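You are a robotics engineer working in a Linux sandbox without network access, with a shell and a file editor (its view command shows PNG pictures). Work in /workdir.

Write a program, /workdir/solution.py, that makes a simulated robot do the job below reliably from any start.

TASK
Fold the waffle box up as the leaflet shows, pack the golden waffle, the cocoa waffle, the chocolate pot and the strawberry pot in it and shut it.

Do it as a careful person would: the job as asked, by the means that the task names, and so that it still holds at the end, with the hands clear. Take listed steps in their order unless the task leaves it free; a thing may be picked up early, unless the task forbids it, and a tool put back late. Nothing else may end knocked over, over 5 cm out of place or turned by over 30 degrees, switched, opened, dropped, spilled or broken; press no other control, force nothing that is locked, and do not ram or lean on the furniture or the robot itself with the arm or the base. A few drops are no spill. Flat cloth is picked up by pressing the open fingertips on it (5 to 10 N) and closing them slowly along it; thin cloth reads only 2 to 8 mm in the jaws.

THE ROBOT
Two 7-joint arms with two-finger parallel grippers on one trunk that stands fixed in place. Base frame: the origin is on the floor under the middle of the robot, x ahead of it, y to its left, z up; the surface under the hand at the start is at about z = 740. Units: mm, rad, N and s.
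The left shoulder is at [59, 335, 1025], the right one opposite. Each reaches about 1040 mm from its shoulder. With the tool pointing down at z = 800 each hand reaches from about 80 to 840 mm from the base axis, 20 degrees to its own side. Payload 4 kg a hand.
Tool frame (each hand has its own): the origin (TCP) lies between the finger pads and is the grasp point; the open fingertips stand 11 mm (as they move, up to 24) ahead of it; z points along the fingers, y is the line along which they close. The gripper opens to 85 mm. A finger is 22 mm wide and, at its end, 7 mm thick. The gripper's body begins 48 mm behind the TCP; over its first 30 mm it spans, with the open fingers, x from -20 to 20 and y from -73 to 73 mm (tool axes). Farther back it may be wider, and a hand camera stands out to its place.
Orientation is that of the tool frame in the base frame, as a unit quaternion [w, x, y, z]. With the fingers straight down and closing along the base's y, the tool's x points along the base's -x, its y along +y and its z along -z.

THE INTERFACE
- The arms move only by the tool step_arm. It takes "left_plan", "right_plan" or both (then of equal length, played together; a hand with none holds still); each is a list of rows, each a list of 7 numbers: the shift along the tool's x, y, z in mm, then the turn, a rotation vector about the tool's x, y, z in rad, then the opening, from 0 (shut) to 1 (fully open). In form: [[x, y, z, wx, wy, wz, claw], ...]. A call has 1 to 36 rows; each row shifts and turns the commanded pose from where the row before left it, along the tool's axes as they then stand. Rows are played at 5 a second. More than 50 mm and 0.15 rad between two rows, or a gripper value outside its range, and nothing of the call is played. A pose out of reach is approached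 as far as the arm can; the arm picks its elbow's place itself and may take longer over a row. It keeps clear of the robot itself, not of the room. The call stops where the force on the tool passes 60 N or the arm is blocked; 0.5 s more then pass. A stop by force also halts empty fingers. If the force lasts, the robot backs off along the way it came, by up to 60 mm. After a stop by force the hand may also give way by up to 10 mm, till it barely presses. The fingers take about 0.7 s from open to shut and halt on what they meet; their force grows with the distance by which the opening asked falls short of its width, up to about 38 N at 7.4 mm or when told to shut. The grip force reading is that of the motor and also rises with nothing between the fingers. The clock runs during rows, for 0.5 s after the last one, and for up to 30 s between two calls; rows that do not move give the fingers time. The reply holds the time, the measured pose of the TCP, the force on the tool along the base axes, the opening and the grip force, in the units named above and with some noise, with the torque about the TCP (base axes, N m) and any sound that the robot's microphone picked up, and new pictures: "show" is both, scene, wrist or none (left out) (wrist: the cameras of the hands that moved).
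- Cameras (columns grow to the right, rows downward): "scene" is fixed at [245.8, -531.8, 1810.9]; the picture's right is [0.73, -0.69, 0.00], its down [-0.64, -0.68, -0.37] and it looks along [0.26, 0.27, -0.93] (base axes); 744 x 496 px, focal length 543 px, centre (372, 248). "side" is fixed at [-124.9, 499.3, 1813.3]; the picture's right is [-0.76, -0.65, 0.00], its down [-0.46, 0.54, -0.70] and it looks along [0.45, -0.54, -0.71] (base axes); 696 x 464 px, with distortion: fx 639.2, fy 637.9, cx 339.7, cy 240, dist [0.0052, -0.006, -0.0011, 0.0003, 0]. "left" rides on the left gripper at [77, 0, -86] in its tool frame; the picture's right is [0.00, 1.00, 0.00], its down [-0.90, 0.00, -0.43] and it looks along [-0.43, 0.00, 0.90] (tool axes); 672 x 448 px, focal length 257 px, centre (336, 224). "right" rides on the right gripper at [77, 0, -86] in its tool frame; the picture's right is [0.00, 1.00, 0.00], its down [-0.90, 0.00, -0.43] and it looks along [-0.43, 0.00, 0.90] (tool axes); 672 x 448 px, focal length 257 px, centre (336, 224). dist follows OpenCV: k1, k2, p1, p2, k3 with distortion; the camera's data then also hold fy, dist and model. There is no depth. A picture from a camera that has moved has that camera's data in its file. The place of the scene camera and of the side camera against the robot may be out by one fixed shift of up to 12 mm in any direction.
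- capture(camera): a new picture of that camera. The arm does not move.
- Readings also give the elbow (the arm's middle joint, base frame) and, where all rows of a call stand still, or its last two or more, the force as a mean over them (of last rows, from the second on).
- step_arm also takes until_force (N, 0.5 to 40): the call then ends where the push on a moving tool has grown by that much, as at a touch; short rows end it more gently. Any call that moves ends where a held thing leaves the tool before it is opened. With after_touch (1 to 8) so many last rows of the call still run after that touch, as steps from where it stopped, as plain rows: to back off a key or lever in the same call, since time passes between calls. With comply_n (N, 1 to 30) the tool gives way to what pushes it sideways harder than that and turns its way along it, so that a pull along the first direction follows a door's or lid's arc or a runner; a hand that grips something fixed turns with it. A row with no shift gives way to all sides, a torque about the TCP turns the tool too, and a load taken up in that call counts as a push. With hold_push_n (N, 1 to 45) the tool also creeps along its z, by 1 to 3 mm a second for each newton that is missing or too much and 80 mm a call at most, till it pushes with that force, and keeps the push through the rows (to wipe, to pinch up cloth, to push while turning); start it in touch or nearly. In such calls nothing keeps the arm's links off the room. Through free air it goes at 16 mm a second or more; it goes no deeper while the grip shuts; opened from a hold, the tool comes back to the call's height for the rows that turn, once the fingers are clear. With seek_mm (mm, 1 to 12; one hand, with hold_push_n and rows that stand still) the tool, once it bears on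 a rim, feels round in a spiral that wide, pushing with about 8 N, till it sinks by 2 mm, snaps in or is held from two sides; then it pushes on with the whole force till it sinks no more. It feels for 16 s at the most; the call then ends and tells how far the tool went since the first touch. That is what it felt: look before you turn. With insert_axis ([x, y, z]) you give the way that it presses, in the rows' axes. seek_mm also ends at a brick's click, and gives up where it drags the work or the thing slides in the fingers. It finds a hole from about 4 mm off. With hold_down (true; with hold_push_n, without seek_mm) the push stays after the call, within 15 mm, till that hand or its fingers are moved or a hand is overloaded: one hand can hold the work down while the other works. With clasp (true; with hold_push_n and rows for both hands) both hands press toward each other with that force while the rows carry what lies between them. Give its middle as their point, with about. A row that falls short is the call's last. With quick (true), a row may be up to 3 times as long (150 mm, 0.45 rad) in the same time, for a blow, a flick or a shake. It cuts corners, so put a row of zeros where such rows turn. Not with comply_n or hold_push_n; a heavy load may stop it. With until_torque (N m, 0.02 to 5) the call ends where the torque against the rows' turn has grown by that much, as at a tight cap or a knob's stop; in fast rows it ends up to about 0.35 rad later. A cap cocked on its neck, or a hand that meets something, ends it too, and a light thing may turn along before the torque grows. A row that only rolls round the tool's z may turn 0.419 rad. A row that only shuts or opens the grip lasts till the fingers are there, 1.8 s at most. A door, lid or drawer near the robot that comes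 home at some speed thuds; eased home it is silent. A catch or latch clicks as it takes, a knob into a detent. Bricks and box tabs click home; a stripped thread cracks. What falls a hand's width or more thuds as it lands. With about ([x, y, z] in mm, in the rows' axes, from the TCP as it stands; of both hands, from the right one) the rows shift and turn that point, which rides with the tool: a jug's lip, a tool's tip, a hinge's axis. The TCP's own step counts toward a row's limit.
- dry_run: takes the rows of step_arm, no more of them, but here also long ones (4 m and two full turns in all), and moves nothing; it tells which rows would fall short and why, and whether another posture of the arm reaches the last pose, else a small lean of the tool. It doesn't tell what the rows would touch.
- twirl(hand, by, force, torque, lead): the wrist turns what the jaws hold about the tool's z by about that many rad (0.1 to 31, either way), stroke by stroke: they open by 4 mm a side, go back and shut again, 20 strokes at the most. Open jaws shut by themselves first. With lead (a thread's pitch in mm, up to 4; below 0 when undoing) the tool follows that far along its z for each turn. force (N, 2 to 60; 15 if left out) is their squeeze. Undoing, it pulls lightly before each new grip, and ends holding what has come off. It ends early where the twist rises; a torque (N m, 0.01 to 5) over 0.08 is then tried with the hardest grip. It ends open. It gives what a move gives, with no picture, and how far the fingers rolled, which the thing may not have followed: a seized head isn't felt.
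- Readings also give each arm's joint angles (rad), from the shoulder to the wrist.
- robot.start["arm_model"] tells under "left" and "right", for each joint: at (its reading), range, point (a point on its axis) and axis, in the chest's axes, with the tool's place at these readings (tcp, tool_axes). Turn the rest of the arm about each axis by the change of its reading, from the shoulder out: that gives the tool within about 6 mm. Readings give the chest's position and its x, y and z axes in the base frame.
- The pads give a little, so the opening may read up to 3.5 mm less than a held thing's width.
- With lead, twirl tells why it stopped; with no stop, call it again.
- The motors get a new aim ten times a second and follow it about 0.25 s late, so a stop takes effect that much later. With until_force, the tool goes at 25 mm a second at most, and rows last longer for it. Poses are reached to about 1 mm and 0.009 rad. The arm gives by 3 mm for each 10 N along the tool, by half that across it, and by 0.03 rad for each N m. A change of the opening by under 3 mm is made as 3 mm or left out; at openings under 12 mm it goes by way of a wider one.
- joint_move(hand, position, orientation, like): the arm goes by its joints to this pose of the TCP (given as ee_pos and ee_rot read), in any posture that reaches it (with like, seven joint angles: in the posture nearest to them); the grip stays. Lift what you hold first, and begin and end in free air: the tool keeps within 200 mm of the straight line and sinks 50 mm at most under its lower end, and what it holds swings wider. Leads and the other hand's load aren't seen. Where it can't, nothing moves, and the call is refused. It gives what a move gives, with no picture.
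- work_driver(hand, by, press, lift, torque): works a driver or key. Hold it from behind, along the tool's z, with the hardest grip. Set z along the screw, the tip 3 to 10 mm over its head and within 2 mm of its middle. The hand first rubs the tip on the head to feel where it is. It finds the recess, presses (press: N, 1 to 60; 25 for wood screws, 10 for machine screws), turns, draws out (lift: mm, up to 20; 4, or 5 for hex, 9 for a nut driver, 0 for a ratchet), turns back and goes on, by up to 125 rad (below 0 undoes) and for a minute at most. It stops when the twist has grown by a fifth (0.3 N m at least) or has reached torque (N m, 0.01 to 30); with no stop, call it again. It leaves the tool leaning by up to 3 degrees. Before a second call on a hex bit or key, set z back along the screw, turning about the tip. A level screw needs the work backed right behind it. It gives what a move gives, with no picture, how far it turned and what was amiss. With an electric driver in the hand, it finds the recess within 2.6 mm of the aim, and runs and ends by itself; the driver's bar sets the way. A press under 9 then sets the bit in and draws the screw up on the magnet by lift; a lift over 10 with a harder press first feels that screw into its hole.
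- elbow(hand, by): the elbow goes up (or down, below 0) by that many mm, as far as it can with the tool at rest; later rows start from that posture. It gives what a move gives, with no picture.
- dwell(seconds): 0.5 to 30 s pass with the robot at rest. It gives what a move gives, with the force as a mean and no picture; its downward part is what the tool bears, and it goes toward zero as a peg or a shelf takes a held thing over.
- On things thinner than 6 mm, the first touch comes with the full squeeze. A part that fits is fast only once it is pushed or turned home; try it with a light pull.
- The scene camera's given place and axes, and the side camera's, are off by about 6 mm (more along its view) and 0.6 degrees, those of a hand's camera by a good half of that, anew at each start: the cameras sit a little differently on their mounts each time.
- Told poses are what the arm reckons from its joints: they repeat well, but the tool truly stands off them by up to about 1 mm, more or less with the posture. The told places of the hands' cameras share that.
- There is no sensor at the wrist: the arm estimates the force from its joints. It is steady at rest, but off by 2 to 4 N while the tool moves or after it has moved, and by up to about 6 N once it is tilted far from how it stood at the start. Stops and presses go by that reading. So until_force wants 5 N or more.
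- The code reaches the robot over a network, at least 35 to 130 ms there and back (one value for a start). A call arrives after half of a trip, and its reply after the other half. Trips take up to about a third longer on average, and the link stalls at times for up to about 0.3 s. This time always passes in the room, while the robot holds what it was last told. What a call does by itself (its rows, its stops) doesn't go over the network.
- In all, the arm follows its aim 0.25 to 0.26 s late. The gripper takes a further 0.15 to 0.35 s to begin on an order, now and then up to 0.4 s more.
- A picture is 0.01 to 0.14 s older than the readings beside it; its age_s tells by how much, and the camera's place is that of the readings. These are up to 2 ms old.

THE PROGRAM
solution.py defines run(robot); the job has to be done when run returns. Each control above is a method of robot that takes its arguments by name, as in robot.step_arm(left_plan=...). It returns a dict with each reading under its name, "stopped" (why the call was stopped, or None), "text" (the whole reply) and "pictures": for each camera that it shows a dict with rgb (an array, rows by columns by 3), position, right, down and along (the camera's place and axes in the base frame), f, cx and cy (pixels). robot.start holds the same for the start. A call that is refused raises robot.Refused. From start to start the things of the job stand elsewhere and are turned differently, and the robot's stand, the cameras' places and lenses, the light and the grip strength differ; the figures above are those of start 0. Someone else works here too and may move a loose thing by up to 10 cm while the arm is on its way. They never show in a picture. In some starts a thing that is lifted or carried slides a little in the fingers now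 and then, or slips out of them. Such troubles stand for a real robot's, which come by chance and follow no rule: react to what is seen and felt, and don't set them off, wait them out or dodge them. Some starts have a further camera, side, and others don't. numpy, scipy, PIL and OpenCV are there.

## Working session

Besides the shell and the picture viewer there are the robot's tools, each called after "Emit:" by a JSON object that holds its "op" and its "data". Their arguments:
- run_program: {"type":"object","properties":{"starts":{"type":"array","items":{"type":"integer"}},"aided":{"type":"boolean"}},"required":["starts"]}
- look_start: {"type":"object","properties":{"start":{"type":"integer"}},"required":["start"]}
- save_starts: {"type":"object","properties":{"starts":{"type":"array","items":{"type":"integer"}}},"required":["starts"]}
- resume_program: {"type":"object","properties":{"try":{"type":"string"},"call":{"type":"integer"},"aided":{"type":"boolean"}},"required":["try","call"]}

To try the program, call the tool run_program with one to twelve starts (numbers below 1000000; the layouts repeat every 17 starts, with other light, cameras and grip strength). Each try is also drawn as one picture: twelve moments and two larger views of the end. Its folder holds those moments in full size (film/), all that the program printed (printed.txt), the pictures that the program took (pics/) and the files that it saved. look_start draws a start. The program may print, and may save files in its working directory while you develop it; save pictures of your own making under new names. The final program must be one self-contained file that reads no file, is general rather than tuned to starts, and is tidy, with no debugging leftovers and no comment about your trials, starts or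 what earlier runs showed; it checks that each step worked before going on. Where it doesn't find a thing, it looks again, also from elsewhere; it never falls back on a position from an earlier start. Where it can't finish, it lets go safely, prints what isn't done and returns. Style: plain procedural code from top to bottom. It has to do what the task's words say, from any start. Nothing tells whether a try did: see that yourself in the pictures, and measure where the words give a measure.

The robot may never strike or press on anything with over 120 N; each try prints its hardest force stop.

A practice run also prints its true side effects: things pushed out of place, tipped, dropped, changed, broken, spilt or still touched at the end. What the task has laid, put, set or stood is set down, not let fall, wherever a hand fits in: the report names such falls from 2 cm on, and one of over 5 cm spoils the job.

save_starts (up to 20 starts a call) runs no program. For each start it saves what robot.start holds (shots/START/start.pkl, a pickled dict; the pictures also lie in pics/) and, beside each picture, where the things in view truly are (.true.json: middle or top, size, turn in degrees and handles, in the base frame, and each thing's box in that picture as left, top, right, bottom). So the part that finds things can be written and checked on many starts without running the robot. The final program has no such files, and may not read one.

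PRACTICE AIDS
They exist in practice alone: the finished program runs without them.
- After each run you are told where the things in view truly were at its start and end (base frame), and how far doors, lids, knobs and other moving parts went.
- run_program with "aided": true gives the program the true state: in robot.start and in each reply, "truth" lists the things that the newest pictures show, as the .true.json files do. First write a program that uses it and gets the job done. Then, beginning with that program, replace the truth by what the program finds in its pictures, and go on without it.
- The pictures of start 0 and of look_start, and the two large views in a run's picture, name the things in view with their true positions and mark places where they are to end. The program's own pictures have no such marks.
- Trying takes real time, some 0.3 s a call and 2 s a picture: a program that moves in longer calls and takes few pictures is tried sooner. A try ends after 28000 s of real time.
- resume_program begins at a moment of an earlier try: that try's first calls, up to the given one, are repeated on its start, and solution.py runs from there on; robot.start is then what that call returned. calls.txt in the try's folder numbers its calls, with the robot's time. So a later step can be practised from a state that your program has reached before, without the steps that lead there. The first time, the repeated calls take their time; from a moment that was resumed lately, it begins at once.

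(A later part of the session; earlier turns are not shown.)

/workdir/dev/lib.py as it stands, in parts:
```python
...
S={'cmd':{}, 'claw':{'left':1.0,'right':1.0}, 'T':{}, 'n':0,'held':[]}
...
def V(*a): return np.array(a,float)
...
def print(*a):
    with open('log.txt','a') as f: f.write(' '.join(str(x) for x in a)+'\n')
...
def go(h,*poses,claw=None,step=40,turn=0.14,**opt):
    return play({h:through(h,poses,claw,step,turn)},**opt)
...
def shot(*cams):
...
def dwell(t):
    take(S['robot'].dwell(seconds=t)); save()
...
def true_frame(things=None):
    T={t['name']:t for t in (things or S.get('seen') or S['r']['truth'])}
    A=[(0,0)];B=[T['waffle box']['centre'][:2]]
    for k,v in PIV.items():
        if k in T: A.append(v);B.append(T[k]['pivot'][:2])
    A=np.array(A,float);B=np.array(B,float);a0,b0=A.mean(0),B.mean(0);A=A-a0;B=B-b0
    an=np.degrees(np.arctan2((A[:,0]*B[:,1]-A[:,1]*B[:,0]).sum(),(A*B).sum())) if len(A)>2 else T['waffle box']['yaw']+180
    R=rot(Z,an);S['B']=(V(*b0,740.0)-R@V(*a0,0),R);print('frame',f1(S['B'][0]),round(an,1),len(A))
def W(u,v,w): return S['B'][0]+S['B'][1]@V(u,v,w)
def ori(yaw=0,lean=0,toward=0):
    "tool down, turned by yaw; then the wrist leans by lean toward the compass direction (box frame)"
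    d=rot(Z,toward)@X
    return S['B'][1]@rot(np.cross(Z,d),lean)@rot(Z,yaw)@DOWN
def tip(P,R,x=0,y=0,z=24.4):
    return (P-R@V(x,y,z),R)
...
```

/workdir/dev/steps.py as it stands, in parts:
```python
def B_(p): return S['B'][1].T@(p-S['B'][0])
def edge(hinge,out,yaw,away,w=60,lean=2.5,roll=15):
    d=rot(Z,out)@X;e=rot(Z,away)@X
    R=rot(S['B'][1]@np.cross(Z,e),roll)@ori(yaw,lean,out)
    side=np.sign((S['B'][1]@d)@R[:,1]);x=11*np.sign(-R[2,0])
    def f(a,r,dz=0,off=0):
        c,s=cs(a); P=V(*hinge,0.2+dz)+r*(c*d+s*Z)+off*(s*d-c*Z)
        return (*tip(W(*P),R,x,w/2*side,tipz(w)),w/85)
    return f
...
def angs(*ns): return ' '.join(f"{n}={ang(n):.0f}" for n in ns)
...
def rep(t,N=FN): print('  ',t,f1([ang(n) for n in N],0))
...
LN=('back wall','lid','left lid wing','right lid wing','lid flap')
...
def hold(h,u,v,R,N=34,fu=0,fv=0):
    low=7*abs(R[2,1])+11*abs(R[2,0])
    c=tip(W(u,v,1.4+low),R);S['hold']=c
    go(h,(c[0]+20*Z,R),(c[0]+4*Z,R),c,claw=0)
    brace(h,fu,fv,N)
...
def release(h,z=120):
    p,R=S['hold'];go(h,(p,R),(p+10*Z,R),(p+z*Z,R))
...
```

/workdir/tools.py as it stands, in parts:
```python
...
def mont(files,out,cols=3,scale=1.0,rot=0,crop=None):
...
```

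```bash
cd /workdir; cat dev/steps.py; echo ------; cat dev/e1.py; echo -----
```

```text
def B_(p): return S['B'][1].T@(p-S['B'][0])
def edge(hinge,out,yaw,away,w=60,lean=2.5,roll=15):
    d=rot(Z,out)@X;e=rot(Z,away)@X
    R=rot(S['B'][1]@np.cross(Z,e),roll)@ori(yaw,lean,out)
    side=np.sign((S['B'][1]@d)@R[:,1]);x=11*np.sign(-R[2,0])
    def f(a,r,dz=0,off=0):
        c,s=cs(a); P=V(*hinge,0.2+dz)+r*(c*d+s*Z)+off*(s*d-c*Z)
        return (*tip(W(*P),R,x,w/2*side,tipz(w)),w/85)
    return f
def ang(n): return S['T'].get('waffle box '+n,{}).get('now',-999)
def catch(h,f,L,dep=9,top=70):
    go(h,f(0,L+10,top),f(0,L+8,15),f(0,L+6,2),f(0,L+4,-4))
    go(h,f(0,L-dep,-4),step=2.5)
def arc(f,L,amax,dep=9):
    return [f(0,L-dep,0),*[f(a,L-dep) for a in (5,12,20,28,36)],*[f(a,L-11,0,1) for a in range(46,amax-6,14)],f(amax,L-11,0,1)]
def side(sg,amax=160):
    L=53.1;f=edge((88.4*sg,-5),90-90*sg,90,-90,lean=5);name=('left' if sg>0 else 'right')+' side'
    for k in range(4):
        catch('right',f,L)
        r=go('right',*arc(f,L,amax))
        print('max',ang(name))
        go('right',f(135,L-8),f(110,L-8),f(90,L-5),f(70,L+2),f(65,L+15),f(65,L+15,30))
        print('rest',ang(name))
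        if ang(name)>50: break
def ear(h,sg,end,yaw,sigma=70,amax=160,t=16,r=36):
    c,s=cs(sigma);up=V(c*sg,0,s);n=V(-s*sg,0,c);e=V(0,end,0)
    R=ori(yaw,12,90*end);sn=('left' if sg>0 else 'right');name=sn+(' front' if end>0 else ' back')+' ear'
    def f(a,off=13,t=t):
        c,s=cs(a);P=V(88.4*sg,90*end,0)+t*up+r*(c*e+s*n)+off*(s*e-c*n)
        return tip(W(*P),R)
    p,_=f(0,34)
    go(h,(p+70*Z,R),(p,R),claw=0)
    go(h,*[f(a) for a in range(0,amax+1,16)])
    print('max',ang(name),ang(sn+' side'))
    go(h,f(130),f(100),f(85),(f(85)[0]+70*Z,R))
    print('rest',ang(name),ang(sn+' side'))

def angs(*ns): return ' '.join(f"{n}={ang(n):.0f}" for n in ns)
def front():
    h='left';L=52;N=('front wall','wall top','inner wall','left side','right side','left front ear','right front ear')
    rep=lambda t:print(t,f1([ang(n) for n in N],0))
    f=edge((0,151),90,180,180,lean=5,w=50)
    catch(h,f,L)
    g=edge((0,148),90,180,180,lean=5,w=50)
    go(h,*arc(f,L,60));rep('60')
    go(h,*[g(a,43,2,1) for a in (75,90,105,120)]);rep('120')
    go(h,*[g(a,41,4,1) for a in (135,150,165,176)]);rep('176')
    shot(h)
    go(h,g(150,42,4),g(120,44,3),g(90,46,3),g(70,52),g(60,62),g(60,62,30));rep('rest')
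    shot('side',h)
FN=('front wall','wall top','inner wall','left side','right side','left front ear','right front ear')
def rep(t,N=FN): print('  ',t,f1([ang(n) for n in N],0))
def outer(v,w,lean,gap,u=0):
    R=ori(180,lean,90);side=np.sign(S['B'][1][:,1]@R[:,1])
    return (*tip(W(u,v,w),R,0,gap/2*side,tipz(gap)),gap/85)
def roll_in():
    h='left';L=59.7
    f=edge((0,92),90,180,180,lean=8,w=85,roll=0)
    go(h,f(0,L+16,75),f(0,L+14,15),f(0,L+8,2),f(0,L+4,-2))
    go(h,f(0,L-6,-2),step=2.5);rep('catch')
    go(h,*[f(a,L-6) for a in (0,6,13,20,28,36)]);rep('36')
    go(h,*[f(a,L-9,0,1) for a in (46,60)]);rep('60')
    go(h,*[f(a,L-12,0,1) for a in (70,80,90)]);rep('90')
    shot(h)
    go(h,outer(93,45,28,85),outer(93,45,28,42),outer(93,45,28,42));rep('over')
    shot('side')
    for w,lean,gap in ((45,10,40),(40,0,36),(32,0,28),(24,0,20),(18,0,14),(14,0,8),(14,0,0)):
        go(h,outer(93,w,lean,gap),outer(93,w,lean,gap));rep(gap)
    shot('side',h)
def ramp(f,keys,steps):
    "poses f(*values) for values interpolated through keys, with steps rows between each pair"
    out=[]
    for a,b,n in zip(keys,keys[1:],steps):
        out+=[f(*(V(*a)+(V(*b)-V(*a))*k/n)) for k in range(1,n+1)]
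    return out
def brace(h,fu,fv,N=36):
    "shift the holding hand's aim until the box pushes it sideways by (fu,fv)"
    for k in range(2):
        F=S['B'][1].T@np.array(S['r'][h+'_wrist_force'])
        d=S['B'][1]@V(F[0]-fu,F[1]-fv,0)/1.6
        if np.linalg.norm(d)<1.5: break
        p,R=S['cmd'][h]
        play({h:[(p+d/2,R,0)]+[(p+d,R,0)]*4},hold_push_n=N,hold_down=True,insert_axis=[float(x) for x in R.T@-Z])
def side(sg,amax=148,t=6):
    L=53.1;f=edge((88.4*sg,-5),90-90*sg,90,-90,lean=5);name=('left' if sg>0 else 'right')+' side'
    for k in range(4):
        catch('right',f,L,10)
        r=go('right',*arc(f,L,amax,10))
        print('max',ang(name))
        if ang(name)>100: dwell(t)
        go('right',f(135,L-8),f(110,L-8),f(90,L-5),f(75,L+2),f(70,L+15),f(70,L+15,30))
        print('rest',ang(name))
        if ang(name)>50: break
def ear(h,sg,end,yaw,sigma=82,amax=150,t=16,r=36,wait=3):
    c,s=cs(sigma);up=V(c*sg,0,s);n=V(-s*sg,0,c);e=V(0,end,0)
    R=ori(yaw,12,90*end);sn=('left' if sg>0 else 'right');name=sn+(' front' if end>0 else ' back')+' ear'
    def f(a,off=13,t=t):
        c,s=cs(a);P=V(88.4*sg,90*end,0)+t*up+r*(c*e+s*n)+off*(s*e-c*n)
        return tip(W(*P),R)
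    p,_=f(0,34)
    go(h,(p+70*Z,R),(p,R),*[f(a) for a in np.linspace(0,amax,11)],claw=0)
    dwell(wait)
    print('max',ang(name),ang(sn+' side'))
    go(h,f(130),f(100),f(85),(f(85)[0]+70*Z,R))
    print('rest',ang(name),ang(sn+' side'))
def precrease(t=5):
    h='left';L=52
    f=edge((0,151),90,180,180,lean=5,w=50)
    catch(h,f,L)
    g=edge((0,148),90,180,180,lean=5,w=50)
    go(h,*arc(f,L,60),*[g(a,43,2,1) for a in (75,90,105,120)],*[g(a,41,4,1) for a in (135,150,165,176)]);rep('176')
    dwell(t)
    go(h,g(150,42,4),g(120,44,3),g(90,46,3),g(70,52),g(60,62),g(60,62,30));rep('rest')
def raise_front():
    h='left';L=59.7
    f=edge((0,92),90,180,180,lean=8,w=85,roll=0)
    go(h,f(0,L+16,75),f(0,L+14,15),f(0,L+8,2),f(0,L+4,-2))
    go(h,f(0,L-6,-2),step=2.5);rep('catch')
    go(h,*[f(a,L-6) for a in (0,6,13,20,28,36)]);rep('36')
    go(h,f(46,L-9,0,1),f(60,L-12,0,1));rep('60')
def steps(h,f,keys,n=2):
    for a,b in zip(keys,keys[1:]):
        go(h,*ramp(f,[a,b],[n if np.isscalar(n) else n[keys.index(b)-1]]));rep(b)
def sand(u,v,z,tilt,gap):
    R=ori(180,tilt,180)
    return (*tip(W(u,v,z),R,-11 if tilt else 0,0,tipz(gap)),gap/85)
LN=('back wall','lid','left lid wing','right lid wing','lid flap')
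def fold(h,name,hinge,out,yaw,away,L,amax,t,w=50):
    f=edge(hinge,out,yaw,away,lean=5,w=w)
    for k in range(4):
        catch(h,f,L,10)
        go(h,*arc(f,L,amax,10))
        print('max',ang(name))
        if ang(name)>80: dwell(t)
        go(h,*[f(a,L-8) for a in range(int(amax)-20,70,-20)],f(65,L+2),f(60,L+15),f(60,L+15,40))
        print('rest',ang(name))
        if ang(name)>40: break
def give(h,p,R):
    q,_=ik(h,p,R);p1,_,pts,axs=fk(h,q);J=np.cross(axs,p1-pts);z=R[:,2]
    return 0.16*np.eye(3)+0.14*np.outer(z,z)+J.T@np.diag([1e-6]*4+[1.67e-6]*3)@J
def pushed(h,pose,F):
    "the aim at which the tool, stopped at pose, pushes with F (box frame)"
    return (pose[0]+give(h,*pose[:2])@S['B'][1]@V(*F),*pose[1:])
def hold(h,u,v,R,N=34,fu=0,fv=0):
    low=7*abs(R[2,1])+11*abs(R[2,0])
    c=tip(W(u,v,1.4+low),R);S['hold']=c
    go(h,(c[0]+20*Z,R),(c[0]+4*Z,R),c,claw=0)
    brace(h,fu,fv,N)
def brace(h,fu,fv,N=34):
    a=pushed(h,S['hold'],(fu,fv,-N));go(h,a,a,step=5)
def release(h,z=120):
    p,R=S['hold'];go(h,(p,R),(p+10*Z,R),(p+z*Z,R))
def lift_lid(h,top=40):
    def f(a,lean,gap,up=0):
        c,s=cs(a);fl=cs(102);r=18+up
        dv,dz=-231-r*fl[0],r*fl[1]
        return (*tip(W(0,-92+dv*c+dz*s,0.7+dz*c-dv*s),ori(180,lean,90),0,0,tipz(gap)),gap/85)
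    go(h,f(0,6,30,80),f(0,6,30,30),f(0,6,30),f(0,6,30));go(h,*[f(0,6,0)]*5);rep('grip',LN)
    go(h,*ramp(f,[(0,6,0),(top,top-4,0)],[10]));rep('lifted',LN)
    dwell(3)
    go(h,*[f(top,top-4,30)]*5,f(top,top-4,30,40));rep('released',LN)
def sweep(a,lean=35,s=160,yaw=180):
    "closed fingertips behind the lid, which stands at a degrees from the table"
    off=8+0.25*max(0,55-a);c,sn=cs(a)
    hv,hz=(-92-54*c,54*sn) if a<90 else (-92,54)
    if a>90: off=8-3*(a-90)/90
    return (*tip(W(0,hv-s*c-off*sn,max(6,0.7+hz+s*sn-off*c)),ori(yaw,lean,-90)),0)
------
def main():
    S['quiet']=0;S['q']=0;h='left';true_frame(list(S['T'].values()))
    Rh=ori(180,8,90)
    go(h,tip(W(0,20,120),Rh))
    hold(h,0,20,Rh,20)
    h='right'
    lift_lid(h)
    p,R,_=sweep(3)
    go(h,tip(W(0,-340,200),R),(p+W(0,-30,0)-W(0,0,0),R,0),sweep(3));rep('under',LN)
    shot('side')
    go(h,*[sweep(a) for a in range(10,91,10)]);rep('up',LN)
    dwell(3);shot('side')
    go(h,*[sweep(a) for a in range(80,19,-10)]);rep('down',LN)
    go(h,tip(W(0,-370,70),R),tip(W(0,-370,250),R))
    release('left',200)
    shot('side','scene')
-----
```

```bash
cd /workdir; ls v | head -50; ls runs | tail -5; ls runs/042*; ls runs/042*/* | head -40; cat tools.py; cat runs/042*/*/log.txt 2>/dev/null | tail -30 || cat runs/042*/log.txt | tail
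```

```text
a.png
b.png
lay.png
scenes0.png
scenes1.png
039_start12
040_start12
041_start12
042_start12
043_start12
calls.txt
film
film.png
joints.jsonl
log.txt
pics
printed.txt
solution.py
state.pkl
runs/042_start12/calls.txt
runs/042_start12/film.png
runs/042_start12/joints.jsonl
runs/042_start12/log.txt
runs/042_start12/printed.txt
runs/042_start12/solution.py
runs/042_start12/state.pkl

runs/042_start12/film:
00_172s.png
01_181s.png
02_192s.png
03_192s.png
04_202s.png
05_216s.png
06_230s.png
07_242s.png
08_243s.png
09_243s.png
10_246s.png
11_246s.png

runs/042_start12/pics:
122_scene.json
122_scene.png
123_right.json
123_right.png
152_scene.json
152_scene.png
153_right.json
153_right.png
156_side.json
156_side.png
157_scene.json
157_scene.png
158_right.json
158_right.png
import json, pickle, glob
import numpy as np
def cam(path):
    c=json.load(open(path))
    for k in ('position','right','down','along'): c[k]=np.array(c[k],float)
    return c
def ray(c,u,v):
    d=c['along']+c['right']*(u-c['cx'])/c['f']+c['down']*(v-c['cy'])/c.get('fy',c['f'])
    return d/np.linalg.norm(d)
def onz(c,u,v,z):
    d=ray(c,u,v); return c['position']+d*(z-c['position'][2])/d[2]
def tri(obs):
    A=np.zeros((3,3));b=np.zeros(3)
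    for c,u,v in obs:
        d=ray(c,u,v);M=np.eye(3)-np.outer(d,d);A+=M;b+=M@c['position']
    return np.linalg.solve(A,b)
def proj(c,P):
    P=np.asarray(P,float)-c['position']
    z=P@c['along']
    return np.stack([c['cx']+c['f']*(P@c['right'])/z,c['cy']+c.get('fy',c['f'])*(P@c['down'])/z],-1)
from PIL import Image, ImageDraw
def mont(files,out,cols=3,scale=1.0,rot=0,crop=None):
    ims=[Image.open(f).convert('RGB') if isinstance(f,str) else f for f in files]
    if crop: ims=[i.crop(crop) for i in ims]
    if rot: ims=[i.rotate(rot,expand=True) for i in ims]
    ims=[i.resize((int(i.width*scale),int(i.height*scale)),Image.LANCZOS) for i in ims]
    W=max(i.width for i in ims);H=max(i.height for i in ims)
    M=Image.new('RGB',(W*cols,H*((len(ims)+cols-1)//cols)))
    for k,i in enumerate(ims):
        M.paste(i,((k%cols)*W,(k//cols)*H))
        if isinstance(files[k],str): ImageDraw.Draw(M).text(((k%cols)*W+3,(k//cols)*H+3),files[k].split('/')[-1],fill=(255,255,0))
    M.save(out)
import cv2
def ortho(img,c,org,ang,xr,yr,s=2,z=742):
    a=np.radians(ang);ex=np.array([np.cos(a),np.sin(a),0]);ey=np.array([-np.sin(a),np.cos(a),0])
    X,Y=np.meshgrid(np.arange(xr[0],xr[1],1/s),np.arange(yr[1],yr[0],-1/s))
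    P=np.array([org[0],org[1],z])+X[...,None]*ex+Y[...,None]*ey
    uv=proj(c,P).astype(np.float32)
    return cv2.remap(img,uv[...,0],uv[...,1],cv2.INTER_CUBIC)
```

```bash
cd /workdir; python3 -c "
from tools import *
mont(['runs/042_start12/pics/156_side.png','runs/042_start12/pics/157_scene.png'],'v/a.png',2,1.3)
"; python3 -c "
import json
d=json.load(open('/workdir/shots/12/pics/000_scene.true.json'))
for t in (d if isinstance(d,list) else d['things']): print(t)
"; tail -30 runs/042_start12/log.txt
```

```text
{'name': 'waffle box', 'centre': [427.0, -95.0, 741.0], 'size': [177.0, 184.0, 2.0], 'yaw': 173.0, 'tilt': 0, 'foot_top_z': [740.0, 742.0], 'box': [289, 175, 419, 301]}
{'name': 'golden waffle', 'centre': [527.0, 274.0, 754.0], 'size': [94.0, 53.0, 21.0], 'yaw': -84.0, 'tilt': 0, 'foot_top_z': [744.0, 765.0], 'box': [455, 374, 507, 420]}
{'name': 'waffle box inside', 'top': [427.0, -96.0, 742.0], 'size': [151.0, 151.0], 'yaw': 173.0}
{'name': 'cocoa waffle', 'centre': [439.0, 272.0, 754.0], 'size': [92.0, 55.0, 21.0], 'yaw': -93.0, 'tilt': 0, 'foot_top_z': [744.0, 765.0], 'box': [482, 333, 533, 381]}
{'name': 'chocolate pot', 'centre': [353.0, 312.0, 755.0], 'size': [48.0, 48.0, 23.0], 'yaw': -89.0, 'tilt': 0, 'foot_top_z': [744.0, 767.0], 'box': [539, 319, 566, 346]}
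{'name': 'strawberry pot', 'centre': [355.0, 228.0, 755.0], 'size': [48.0, 48.0, 23.0], 'yaw': -89.0, 'tilt': 0, 'foot_top_z': [744.0, 767.0], 'box': [501, 293, 528, 319]}
{'name': 'waffle box right front ear', 'centre': [328.0, 38.0, 741.0], 'handles': [[335.0, 60.0, 741.0]], 'moves': 'turns', 'axis': [0.99, -0.13, 0.0], 'pivot': [324.0, 9.0, 741.0], 'now': -0.0, 'shut_open': [90.0, 0.0], 'box': [419, 218, 456, 257]}
{'name': 'waffle box front wall', 'centre': [442.0, 23.0, 741.0], 'moves': 'turns', 'axis': [0.99, -0.13, 0.0], 'pivot': [439.0, -3.0, 741.0], 'now': -0.0, 'shut_open': [90.0, 0.0], 'box': [355, 237, 440, 322]}
{'name': 'waffle box wall top', 'centre': [446.0, 53.0, 741.0], 'moves': 'turns', 'axis': [0.99, -0.13, 0.0], 'pivot': [446.0, 50.0, 741.0], 'now': -0.0, 'shut_open': [90.0, 0.0], 'box': [376, 258, 440, 322]}
{'name': 'waffle box inner wall', 'centre': [450.0, 81.0, 741.0], 'handles': [[452.0, 100.0, 741.0]], 'moves': 'turns', 'axis': [0.99, -0.13, 0.0], 'pivot': [447.0, 55.0, 741.0], 'now': -0.0, 'shut_open': [90.0, 0.0], 'box': [378, 259, 459, 341]}
{'name': 'waffle box right side', 'centre': [312.0, -80.0, 741.0], 'moves': 'turns', 'axis': [0.13, 0.99, 0.0], 'pivot': [339.0, -83.0, 741.0], 'now': -0.0, 'shut_open': [90.0, 0.0], 'box': [354, 157, 438, 236]}
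{'name': 'order tray', 'centre': [442.0, 272.0, 746.0], 'size': [200.0, 270.0, 13.0], 'yaw': -89.0, 'tilt': 0, 'foot_top_z': [740.0, 753.0], 'box': [422, 271, 588, 452]}
{'name': 'waffle box left front ear', 'centre': [557.0, 8.0, 741.0], 'handles': [[549.0, 32.0, 741.0]], 'moves': 'turns', 'axis': [0.99, -0.13, 0.0], 'pivot': [554.0, -21.0, 741.0], 'now': -0.0, 'shut_open': [90.0, 0.0], 'box': [335, 301, 376, 339]}
{'name': 'waffle box left side', 'centre': [542.0, -110.0, 741.0], 'moves': 'turns', 'axis': [-0.13, -0.99, 0.0], 'pivot': [515.0, -106.0, 741.0], 'now': -0.0, 'shut_open': [90.0, 0.0], 'box': [269, 236, 354, 321]}
{'name': 'waffle box right back ear', 'centre': [298.0, -198.0, 741.0], 'handles': [[299.0, -220.0, 741.0]], 'moves': 'turns', 'axis': [-0.99, 0.13, 0.0], 'pivot': [301.0, -169.0, 741.0], 'now': 0.0, 'shut_open': [90.0, 0.0], 'box': [334, 142, 372, 174]}
{'name': 'waffle box back wall', 'centre': [412.0, -213.0, 741.0], 'moves': 'turns', 'axis': [-0.99, 0.13, 0.0], 'pivot': [415.0, -186.0, 741.0], 'now': -0.0, 'shut_open': [90.0, 0.0], 'box': [270, 157, 353, 235]}
#93 t=186 L p=0.7,-183.9,25.0 err=0.7,1.0,0.1 e=0.2 F=-3.2,-0.7,1.7 w=0.0 q=41,69,-27,62,-6,25,-36
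#94 t=188 L p=-0.4,-182.8,22.2 err=8.6,-4.1,30.7 e=2.1 F=-3.9,3.7,32.2 w=0.0 q=40,69,-29,65,-6,21,-34
#95 t=190 R p=4.1,-356.0,26.9 err=-0.2,-0.9,4.1 e=0.7 F=-0.4,-0.4,11.0 w=40.3
#96 t=192 R p=5.5,-349.0,26.4 err=1.3,-7.9,3.6 e=1.2 F=0.2,-11.1,6.7 w=41.6
#97 t=196 R p=4.1,-270.8,33.0 err=-0.2,-0.2,0.4 e=0.1 F=0.5,0.6,4.6 w=39.9
max 172.0
#99 t=205 R p=4.3,-335.8,118.8 err=-0.0,-0.2,-0.8 e=0.4 F=-0.5,-0.0,0.5 w=39.9
rest 101.9
#100 t=206 L p=-0.3,-182.9,22.2 err=3.3,-7.7,30.8 e=2.1 F=-8.1,-0.2,31.9 w=0.0
#101 t=211 R p=114.7,-250.8,25.2 err=2.8,-0.3,3.5 e=0.6 F=1.1,0.3,11.1 w=50.8
#102 t=213 R p=106.6,-250.8,25.1 err=8.6,-0.4,3.4 e=1.4 F=11.5,1.4,6.7 w=51.7
#103 t=216 R p=38.4,-251.0,49.5 err=-0.1,-0.5,-1.5 e=0.2 F=2.6,0.5,1.9 w=50.4
max 134.6
#105 t=221 R p=92.4,-251.3,117.8 err=-0.2,-0.9,-0.5 e=0.3 F=-0.8,0.5,-0.1 w=50.0
rest 76.0
#106 t=222 L p=-0.5,-182.7,22.2 err=11.9,-5.6,32.7 e=2.6 F=-1.0,0.8,33.2 w=0.0
#107 t=225 R p=-114.8,-250.9,24.5 err=-2.8,-0.4,2.8 e=0.9 F=-3.4,-1.5,16.0 w=51.2
#108 t=227 R p=-106.6,-250.5,24.4 err=-8.6,-0.1,2.7 e=1.7 F=-14.0,-1.8,16.0 w=52.7
#109 t=230 R p=-39.1,-251.1,49.1 err=-0.7,-0.6,-1.9 e=0.3 F=-2.5,0.3,2.6 w=50.8
max 133.3
#111 t=235 R p=-92.8,-251.8,117.7 err=-0.2,-1.3,-0.6 e=0.2 F=1.0,0.5,1.5 w=50.0
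rest 74.1
#112 t=238 R p=0.1,-330.6,193.2 err=0.1,-0.6,-1.2 e=0.4 F=0.8,0.5,0.4 w=50.0
#113 t=241 L p=0.2,-184.3,144.1 err=0.2,0.7,-0.8 e=0.1 F=-2.7,-3.0,2.8 w=0.0
#114 t=242 L p=0.3,43.0,140.6 err=0.3,0.8,-0.5 e=0.4 F=-2.9,-2.5,1.7 w=0.0
#116 shot box [442.0, -177.0, 741.0] 175.0 tilt 0 bw=-0 fw=90 iw=92 lbe=84 llw=76 ls=89 lf=102 rbe=83 rfe=90 rs=89 wt=87 
frame 441.6,-177.0,740.0 -4.6 5
#117 t=244 L p=2.4,30.0,41.6 err=2.4,-2.2,15.6 e=1.7 F=-5.2,0.5,29.3 w=0.0
#118 t=246 L p=2.6,30.0,40.1 err=7.5,-6.2,31.4 e=3.1 F=-5.1,-2.4,45.7 w=0.0
#121 shot box [442.0, -177.0, 741.0] 175.0 tilt 0 bw=-0 fw=90 iw=84 lbe=84 llw=76 ls=90 lf=102 rbe=83 rs=90 wt=96 
```

View /workdir/v/a.png

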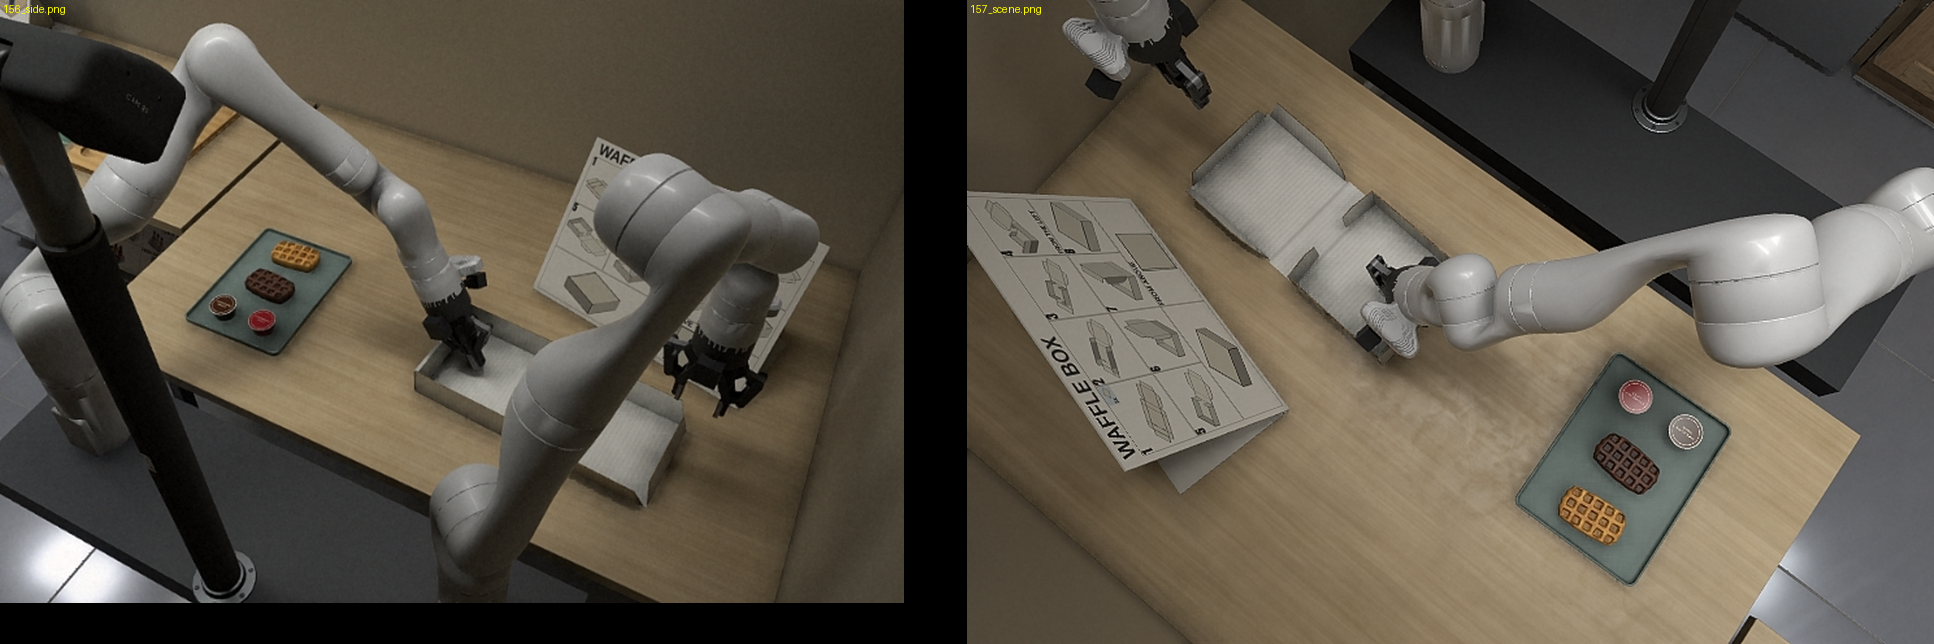

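```bash
cd /workdir
cat > dev/e1.py <<'E'
def main():
    S['quiet']=0;S['q']=0;h='left';true_frame(list(S['T'].values()))
    Rh=ori(90,10,90)
    go(h,tip(W(0,58,120),Rh))
    hold(h,0,58,Rh,22)
    h='right';L=177.7
    shot('scene')
    f=edge((0,-146),-90,180,180,lean=6,w=85,roll=0)
    go(h,f(0,L+16,90),f(0,L+14,15),f(0,L+8,2),f(0,L+4,-2))
    go(h,f(0,L-6,-2),step=2.5);rep('catch',LN)
    go(h,*[f(a,L-6) for a in (0,2,5,9,14,20)]);rep('20',LN)
    go(h,*[f(a,L-7) for a in (28,36)]);rep('36',LN)
    shot('side')
    go(h,*[f(a,L-10,0,1) for a in (46,60)]);rep('60',LN)
    go(h,*[f(a,L-14,0,1) for a in (70,80)]);rep('80',LN)
    go(h,*[f(a,L-14,0,1) for a in (90,)]);rep('90',LN)
    shot('side','scene')
    go(h,*[f(a,L-14,0,1) for a in (100,)]);rep('100',LN)
    go(h,*[f(a,L-14,0,1) for a in (110,)]);rep('110',LN)
    shot('side','scene')
E
./mk dev/lib.py dev/steps.py dev/e1.py -r 042 116
```

```text
runs/042_start12 state at 116
```

Emit:
{"op": "resume_program", "data": {"try": "042_start12", "call": 116, "aided": true}}

```text
start 12: the program ran to its end; ended at 261 s after 18 calls; force stops 0; side effects: waffle box is still touched; waffle box lid is still touched; picture: runs/044_start12/film.png
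truly, at the start (base frame, mm): waffle box middle [427.0, -95.0, 741.0], turned 173.0 degrees; golden waffle middle [527.0, 274.0, 754.0], turned -84.0 degrees; waffle box inside top [427.0, -96.0, 742.0], turned 173.0 degrees; cocoa waffle middle [439.0, 272.0, 754.0], turned -93.0 degrees; chocolate pot middle [353.0, 312.0, 755.0], turned -89.0 degrees; strawberry pot middle [355.0, 228.0, 755.0], turned -89.0 degrees; waffle box right front ear middle [328.0, 38.0, 741.0], turned to -0.0 degrees (shut 90.0, open 0.0); waffle box front wall middle [442.0, 23.0, 741.0], turned to -0.0 degrees (shut 90.0, open 0.0); waffle box wall top middle [446.0, 53.0, 741.0], turned to -0.0 degrees (shut 90.0, open 0.0); waffle box inner wall middle [450.0, 81.0, 741.0], turned to -0.0 degrees (shut 90.0, open 0.0); waffle box right side middle [312.0, -80.0, 741.0], turned to -0.0 degrees (shut 90.0, open 0.0); order tray middle [442.0, 272.0, 746.0], turned -89.0 degrees; waffle box left front ear middle [557.0, 8.0, 741.0], turned to -0.0 degrees (shut 90.0, open 0.0); waffle box left side middle [542.0, -110.0, 741.0], turned to -0.0 degrees (shut 90.0, open 0.0); waffle box right back ear middle [298.0, -198.0, 741.0], turned to 0.0 degrees (shut 90.0, open 0.0); waffle box back wall middle [412.0, -213.0, 741.0], turned to -0.0 degrees (shut 90.0, open 0.0)
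truly, at the end (base frame, mm): waffle box middle [441.0, -176.0, 741.0], turned 175.0 degrees; golden waffle middle [527.0, 274.0, 754.0], turned -84.0 degrees; waffle box inside top [441.0, -177.0, 742.0], turned 175.0 degrees; cocoa waffle middle [439.0, 272.0, 754.0], turned -93.0 degrees; chocolate pot middle [353.0, 312.0, 755.0], turned -89.0 degrees; strawberry pot middle [355.0, 228.0, 755.0], turned -89.0 degrees; waffle box lid flap middle [436.0, -240.0, 903.0], turned to 102.6 degrees (shut 90.0, open 0.0); waffle box inner wall middle [449.0, -89.0, 769.0], turned to 92.0 degrees (shut 90.0, open 0.0); waffle box front wall middle [449.0, -84.0, 768.0], turned to 89.5 degrees (shut 90.0, open 0.0); waffle box wall top middle [449.0, -87.0, 795.0], turned to 87.2 degrees (shut 90.0, open 0.0); waffle box left front ear middle [508.0, -92.0, 768.0], turned to 89.6 degrees (shut 90.0, open 0.0); waffle box lid middle [432.0, -290.0, 832.0], turned to 101.7 degrees (shut 90.0, open 0.0); waffle box right side middle [353.0, -169.0, 768.0], turned to 89.1 degrees (shut 90.0, open 0.0); waffle box left side middle [530.0, -184.0, 768.0], turned to 89.1 degrees (shut 90.0, open 0.0); waffle box right lid wing middle [343.0, -262.0, 829.0], turned to 74.0 degrees (shut 90.0, open 0.0); waffle box left lid wing middle [523.0, -277.0, 829.0], turned to 75.9 degrees (shut 90.0, open 0.0)
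truly, parts that move: waffle box right front ear turns from 90 (shut) to 0 (open) degrees: -0 at the start, -0 to -0 on the way, -0 at the end; waffle box front wall turns from 90 (shut) to 0 (open) degrees: -0 at the start, -0 to 89.5 on the way, 89.5 at the end; waffle box wall top turns from 90 (shut) to 0 (open) degrees: -0 at the start, -0 to 87.3 on the way, 87.2 at the end; waffle box inner wall turns from 90 (shut) to 0 (open) degrees: -0 at the start, -0 to 92 on the way, 92 at the end; waffle box right side turns from 90 (shut) to 0 (open) degrees: -0 at the start, -0 to 89.1 on the way, 89.1 at the end; waffle box left front ear turns from 90 (shut) to 0 (open) degrees: -0 at the start, -0 to 89.6 on the way, 89.6 at the end; waffle box left side turns from 90 (shut) to 0 (open) degrees: -0 at the start, -0 to 89.1 on the way, 89.1 at the end; waffle box right back ear turns from 90 (shut) to 0 (open) degrees: 0 at the start, 0 to 83.1 on the way, 83.1 at the end
```

```bash
cd /workdir; ./lg; ./last 4 1.2
```

```text
runs/044_start12
frame 441.6,-177.0,740.0 -4.6 5
#117 t=246 L p=1.2,62.7,143.6 err=1.2,0.5,-0.4 e=0.2 F=-3.9,-0.1,3.2 w=0.0
#118 t=248 L p=0.6,63.2,27.2 err=0.6,0.9,-0.1 e=0.2 F=-2.5,-1.1,2.0 w=0.0
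#119 t=249 L p=0.1,63.4,26.7 err=4.5,-3.2,14.9 e=0.9 F=-2.6,-1.9,22.0 w=0.0
#120 shot box [442.0, -177.0, 741.0] 175.0 tilt 0 bw=0 fw=90 iw=92 lbe=84 llw=76 ls=89 lf=102 rbe=83 rs=89 wt=87 
#121 t=251 R p=-10.6,-290.5,15.7 err=0.4,-3.9,1.7 e=1.0 F=-0.6,-3.4,7.9 w=85.3
#122 t=252 R p=-10.2,-281.4,15.3 err=0.8,-4.8,1.3 e=1.0 F=-0.2,-6.8,8.0 w=85.7
   catch 0,-0,76,74,102
#123 t=254 R p=-11.3,-270.9,73.6 err=-0.3,-4.6,-1.1 e=0.7 F=-0.8,-6.3,2.1 w=85.7
   20 0,19,76,74,107
#124 t=255 R p=-11.3,-248.6,116.3 err=-0.3,-5.6,0.0 e=1.0 F=-1.8,-8.8,6.2 w=85.7
   36 0,35,76,74,107
#125 shot box [441.0, -176.0, 741.0] 175.0 tilt 0 fw=90 iw=92 lbe=84 llw=76 ls=89 l=35 lf=107 rlw=74 rs=89 wt=87 
#126 t=256 R p=-10.7,-196.1,164.5 err=0.3,-6.5,3.8 e=1.8 F=-2.9,-9.1,14.5 w=85.7
   60 0,58,76,74,108
#127 t=258 R p=-11.1,-134.7,175.9 err=-0.1,-0.4,-1.1 e=0.2 F=-0.1,-0.3,0.0 w=85.3
   80 0,74,76,74,103
#128 t=259 R p=-11.5,-106.4,178.7 err=-0.5,-0.4,-1.0 e=0.2 F=0.8,-0.2,0.2 w=85.3
   90 0,82,76,74,103
#130 shot box [441.0, -176.0, 741.0] 175.0 tilt 0 fw=90 iw=92 llw=76 ls=89 l=82 lf=103 rbe=83 rlw=74 rs=89 wt=87 
#131 t=260 R p=-11.5,-77.5,176.8 err=-0.5,0.0,-0.5 e=0.2 F=-0.9,-0.4,1.5 w=85.3
   100 0,91,76,74,103
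#132 t=261 R p=-11.7,-50.1,169.5 err=-0.7,-0.2,-0.6 e=0.2 F=-0.2,-0.5,0.4 w=85.3
   110 0,102,76,74,103
#134 shot box [441.0, -176.0, 741.0] 175.0 tilt 0 fw=90 iw=92 llw=76 ls=89 l=102 lf=103 rbe=83 rlw=74 rs=89 wt=87 
```

```bash
cd /workdir; ./last 4 1.2; ls runs | tail -2
```

```text
043_start12
044_start12
```

View /workdir/v/a.png

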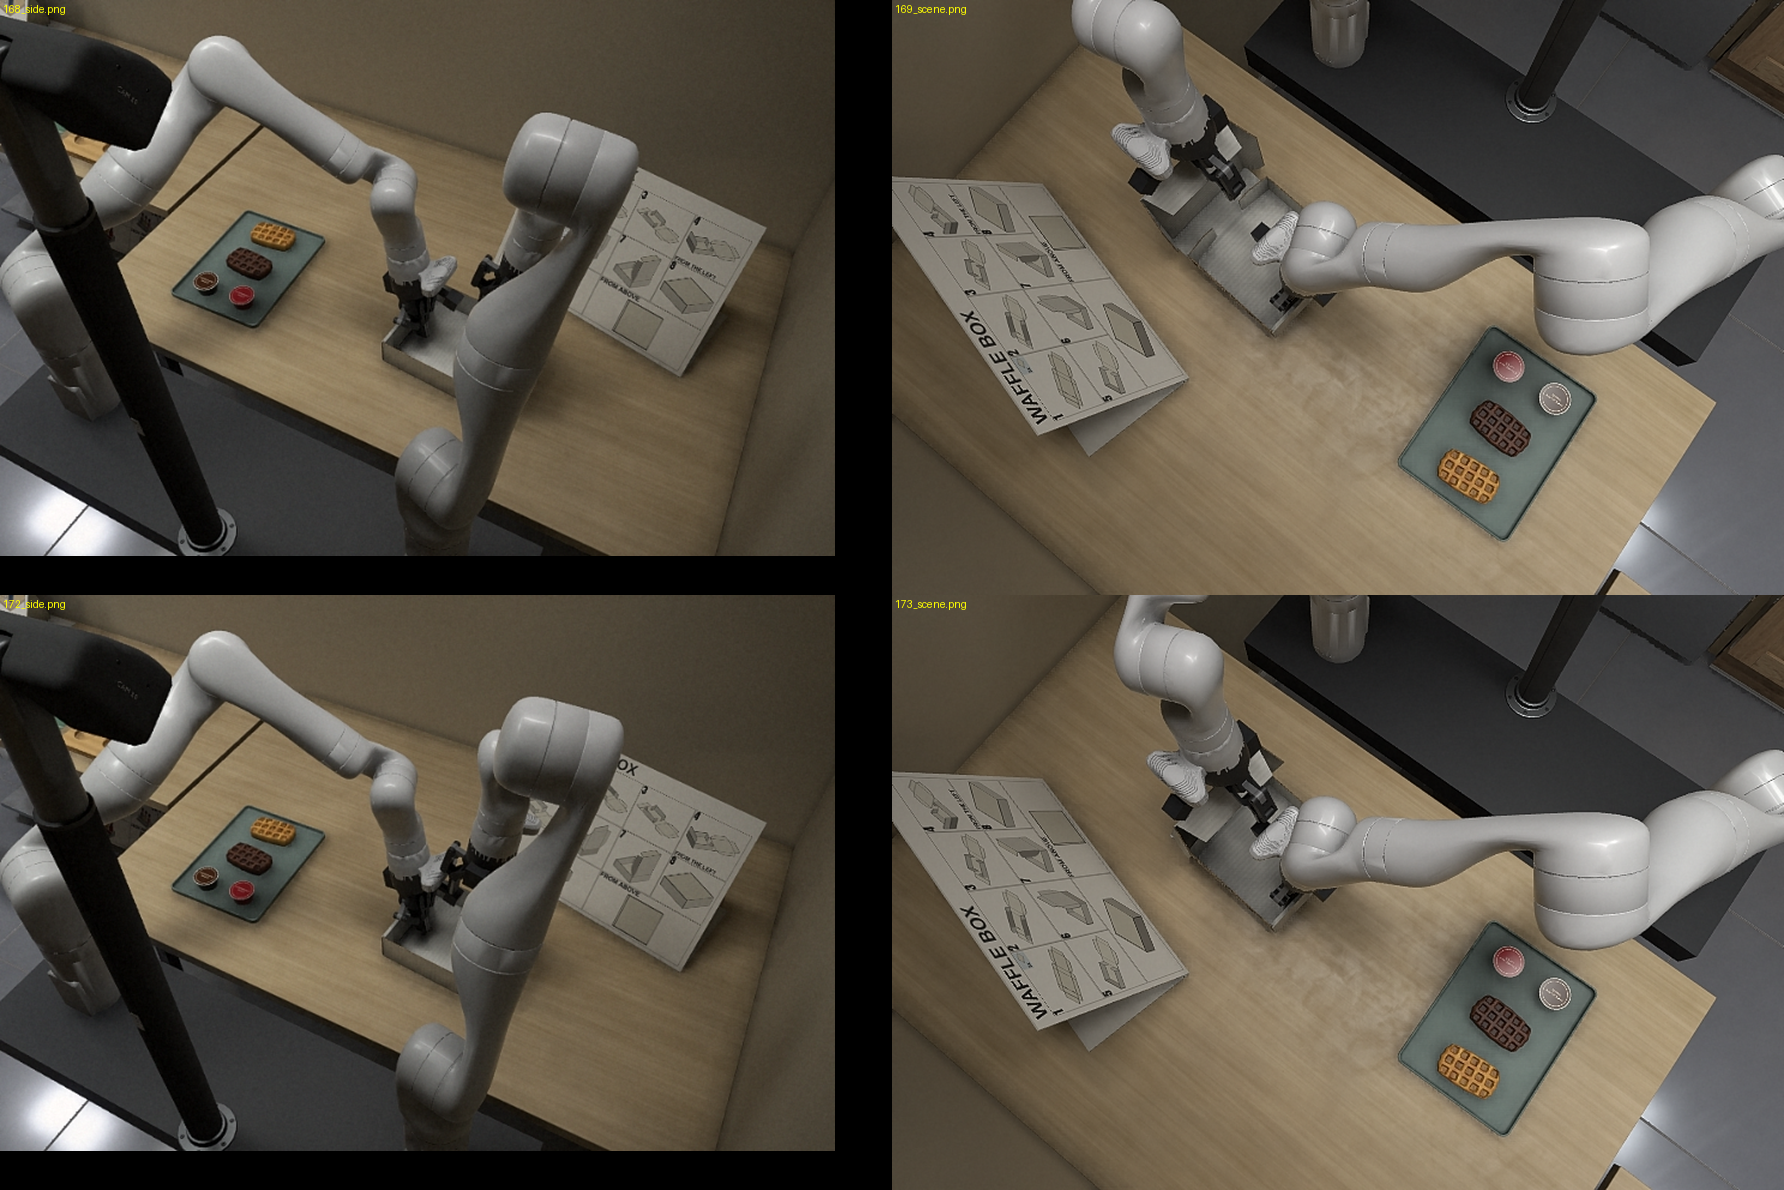

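```bash
cd /workdir; cat >> dev/steps.py <<'E'
def lidang():
    T=S['T'];out=''
    for n in ('waffle box lid',):
        if n in T:
            d=B_(V(*T[n]['pivot']));b=np.degrees(np.arctan2(d[2]-1,-92-d[1]));out+=f"bw~{b:.0f} lid={T[n]['now']:.0f}"
    print('   ',out,angs('left lid wing','right lid wing','lid flap'))
def raise_lid(top=104,t=4):
    h='right';L=177.7
    f=edge((0,-146),-90,180,180,lean=6,w=70,roll=0)
    go(h,f(0,L+16,90),f(0,L+14,15),f(0,L+8,2),f(0,L+4,-2))
    go(h,f(0,L-6,-2),step=2.5)
    go(h,*[f(a,L-6) for a in (0,2,5,9,14,20,28,36)],f(46,L-8,0,1),f(58,L-11,0,1),*[f(a,L-14,0,1) for a in np.linspace(70,top,4)])
    dwell(t);lidang()
    go(h,*[f(a,L-10,0,1) for a in (90,75,62)],f(52,L),f(50,L+25),f(50,L+25,50));lidang()
def stick(v,z,lean):
    "closed fingers, flat side toward +v; (v,z) is the tip's leading edge"
    R=ori(90,lean,-90)
    return (*tip(W(0,v,z),R,-11),0)
E
cat > dev/e1.py <<'E'
def main():
    S['quiet']=0;S['q']=0;h='left';true_frame(list(S['T'].values()))
    Rh=ori(180,6,90)
    go(h,tip(W(0,35,120),Rh))
    hold(h,0,35,Rh,22)
    shot('scene')
    h='right'
    raise_lid()
    shot('side','scene')
    go(h,stick(-290,220,10),stick(-260,120,15),stick(-215,40,25),stick(-170,15,30));lidang()
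    shot('side')
    for v,z,l in ((-155,14,30),(-146,16,30),(-141,22,30),(-136,30,28),(-128,38,25),(-115,42,20),(-103,44,15),(-93,45,12)):
        go(h,stick(v,z,l),step=5);lidang()
    dwell(6);lidang()
    shot('side','scene')
    go(h,stick(-120,45,15),stick(-150,50,20),stick(-200,90,25),stick(-260,200,20));lidang()
    release('left',100)
    shot('side','scene')
E
./mk dev/lib.py dev/steps.py dev/e1.py -r 042 116
```

```text
runs/042_start12 state at 116
```

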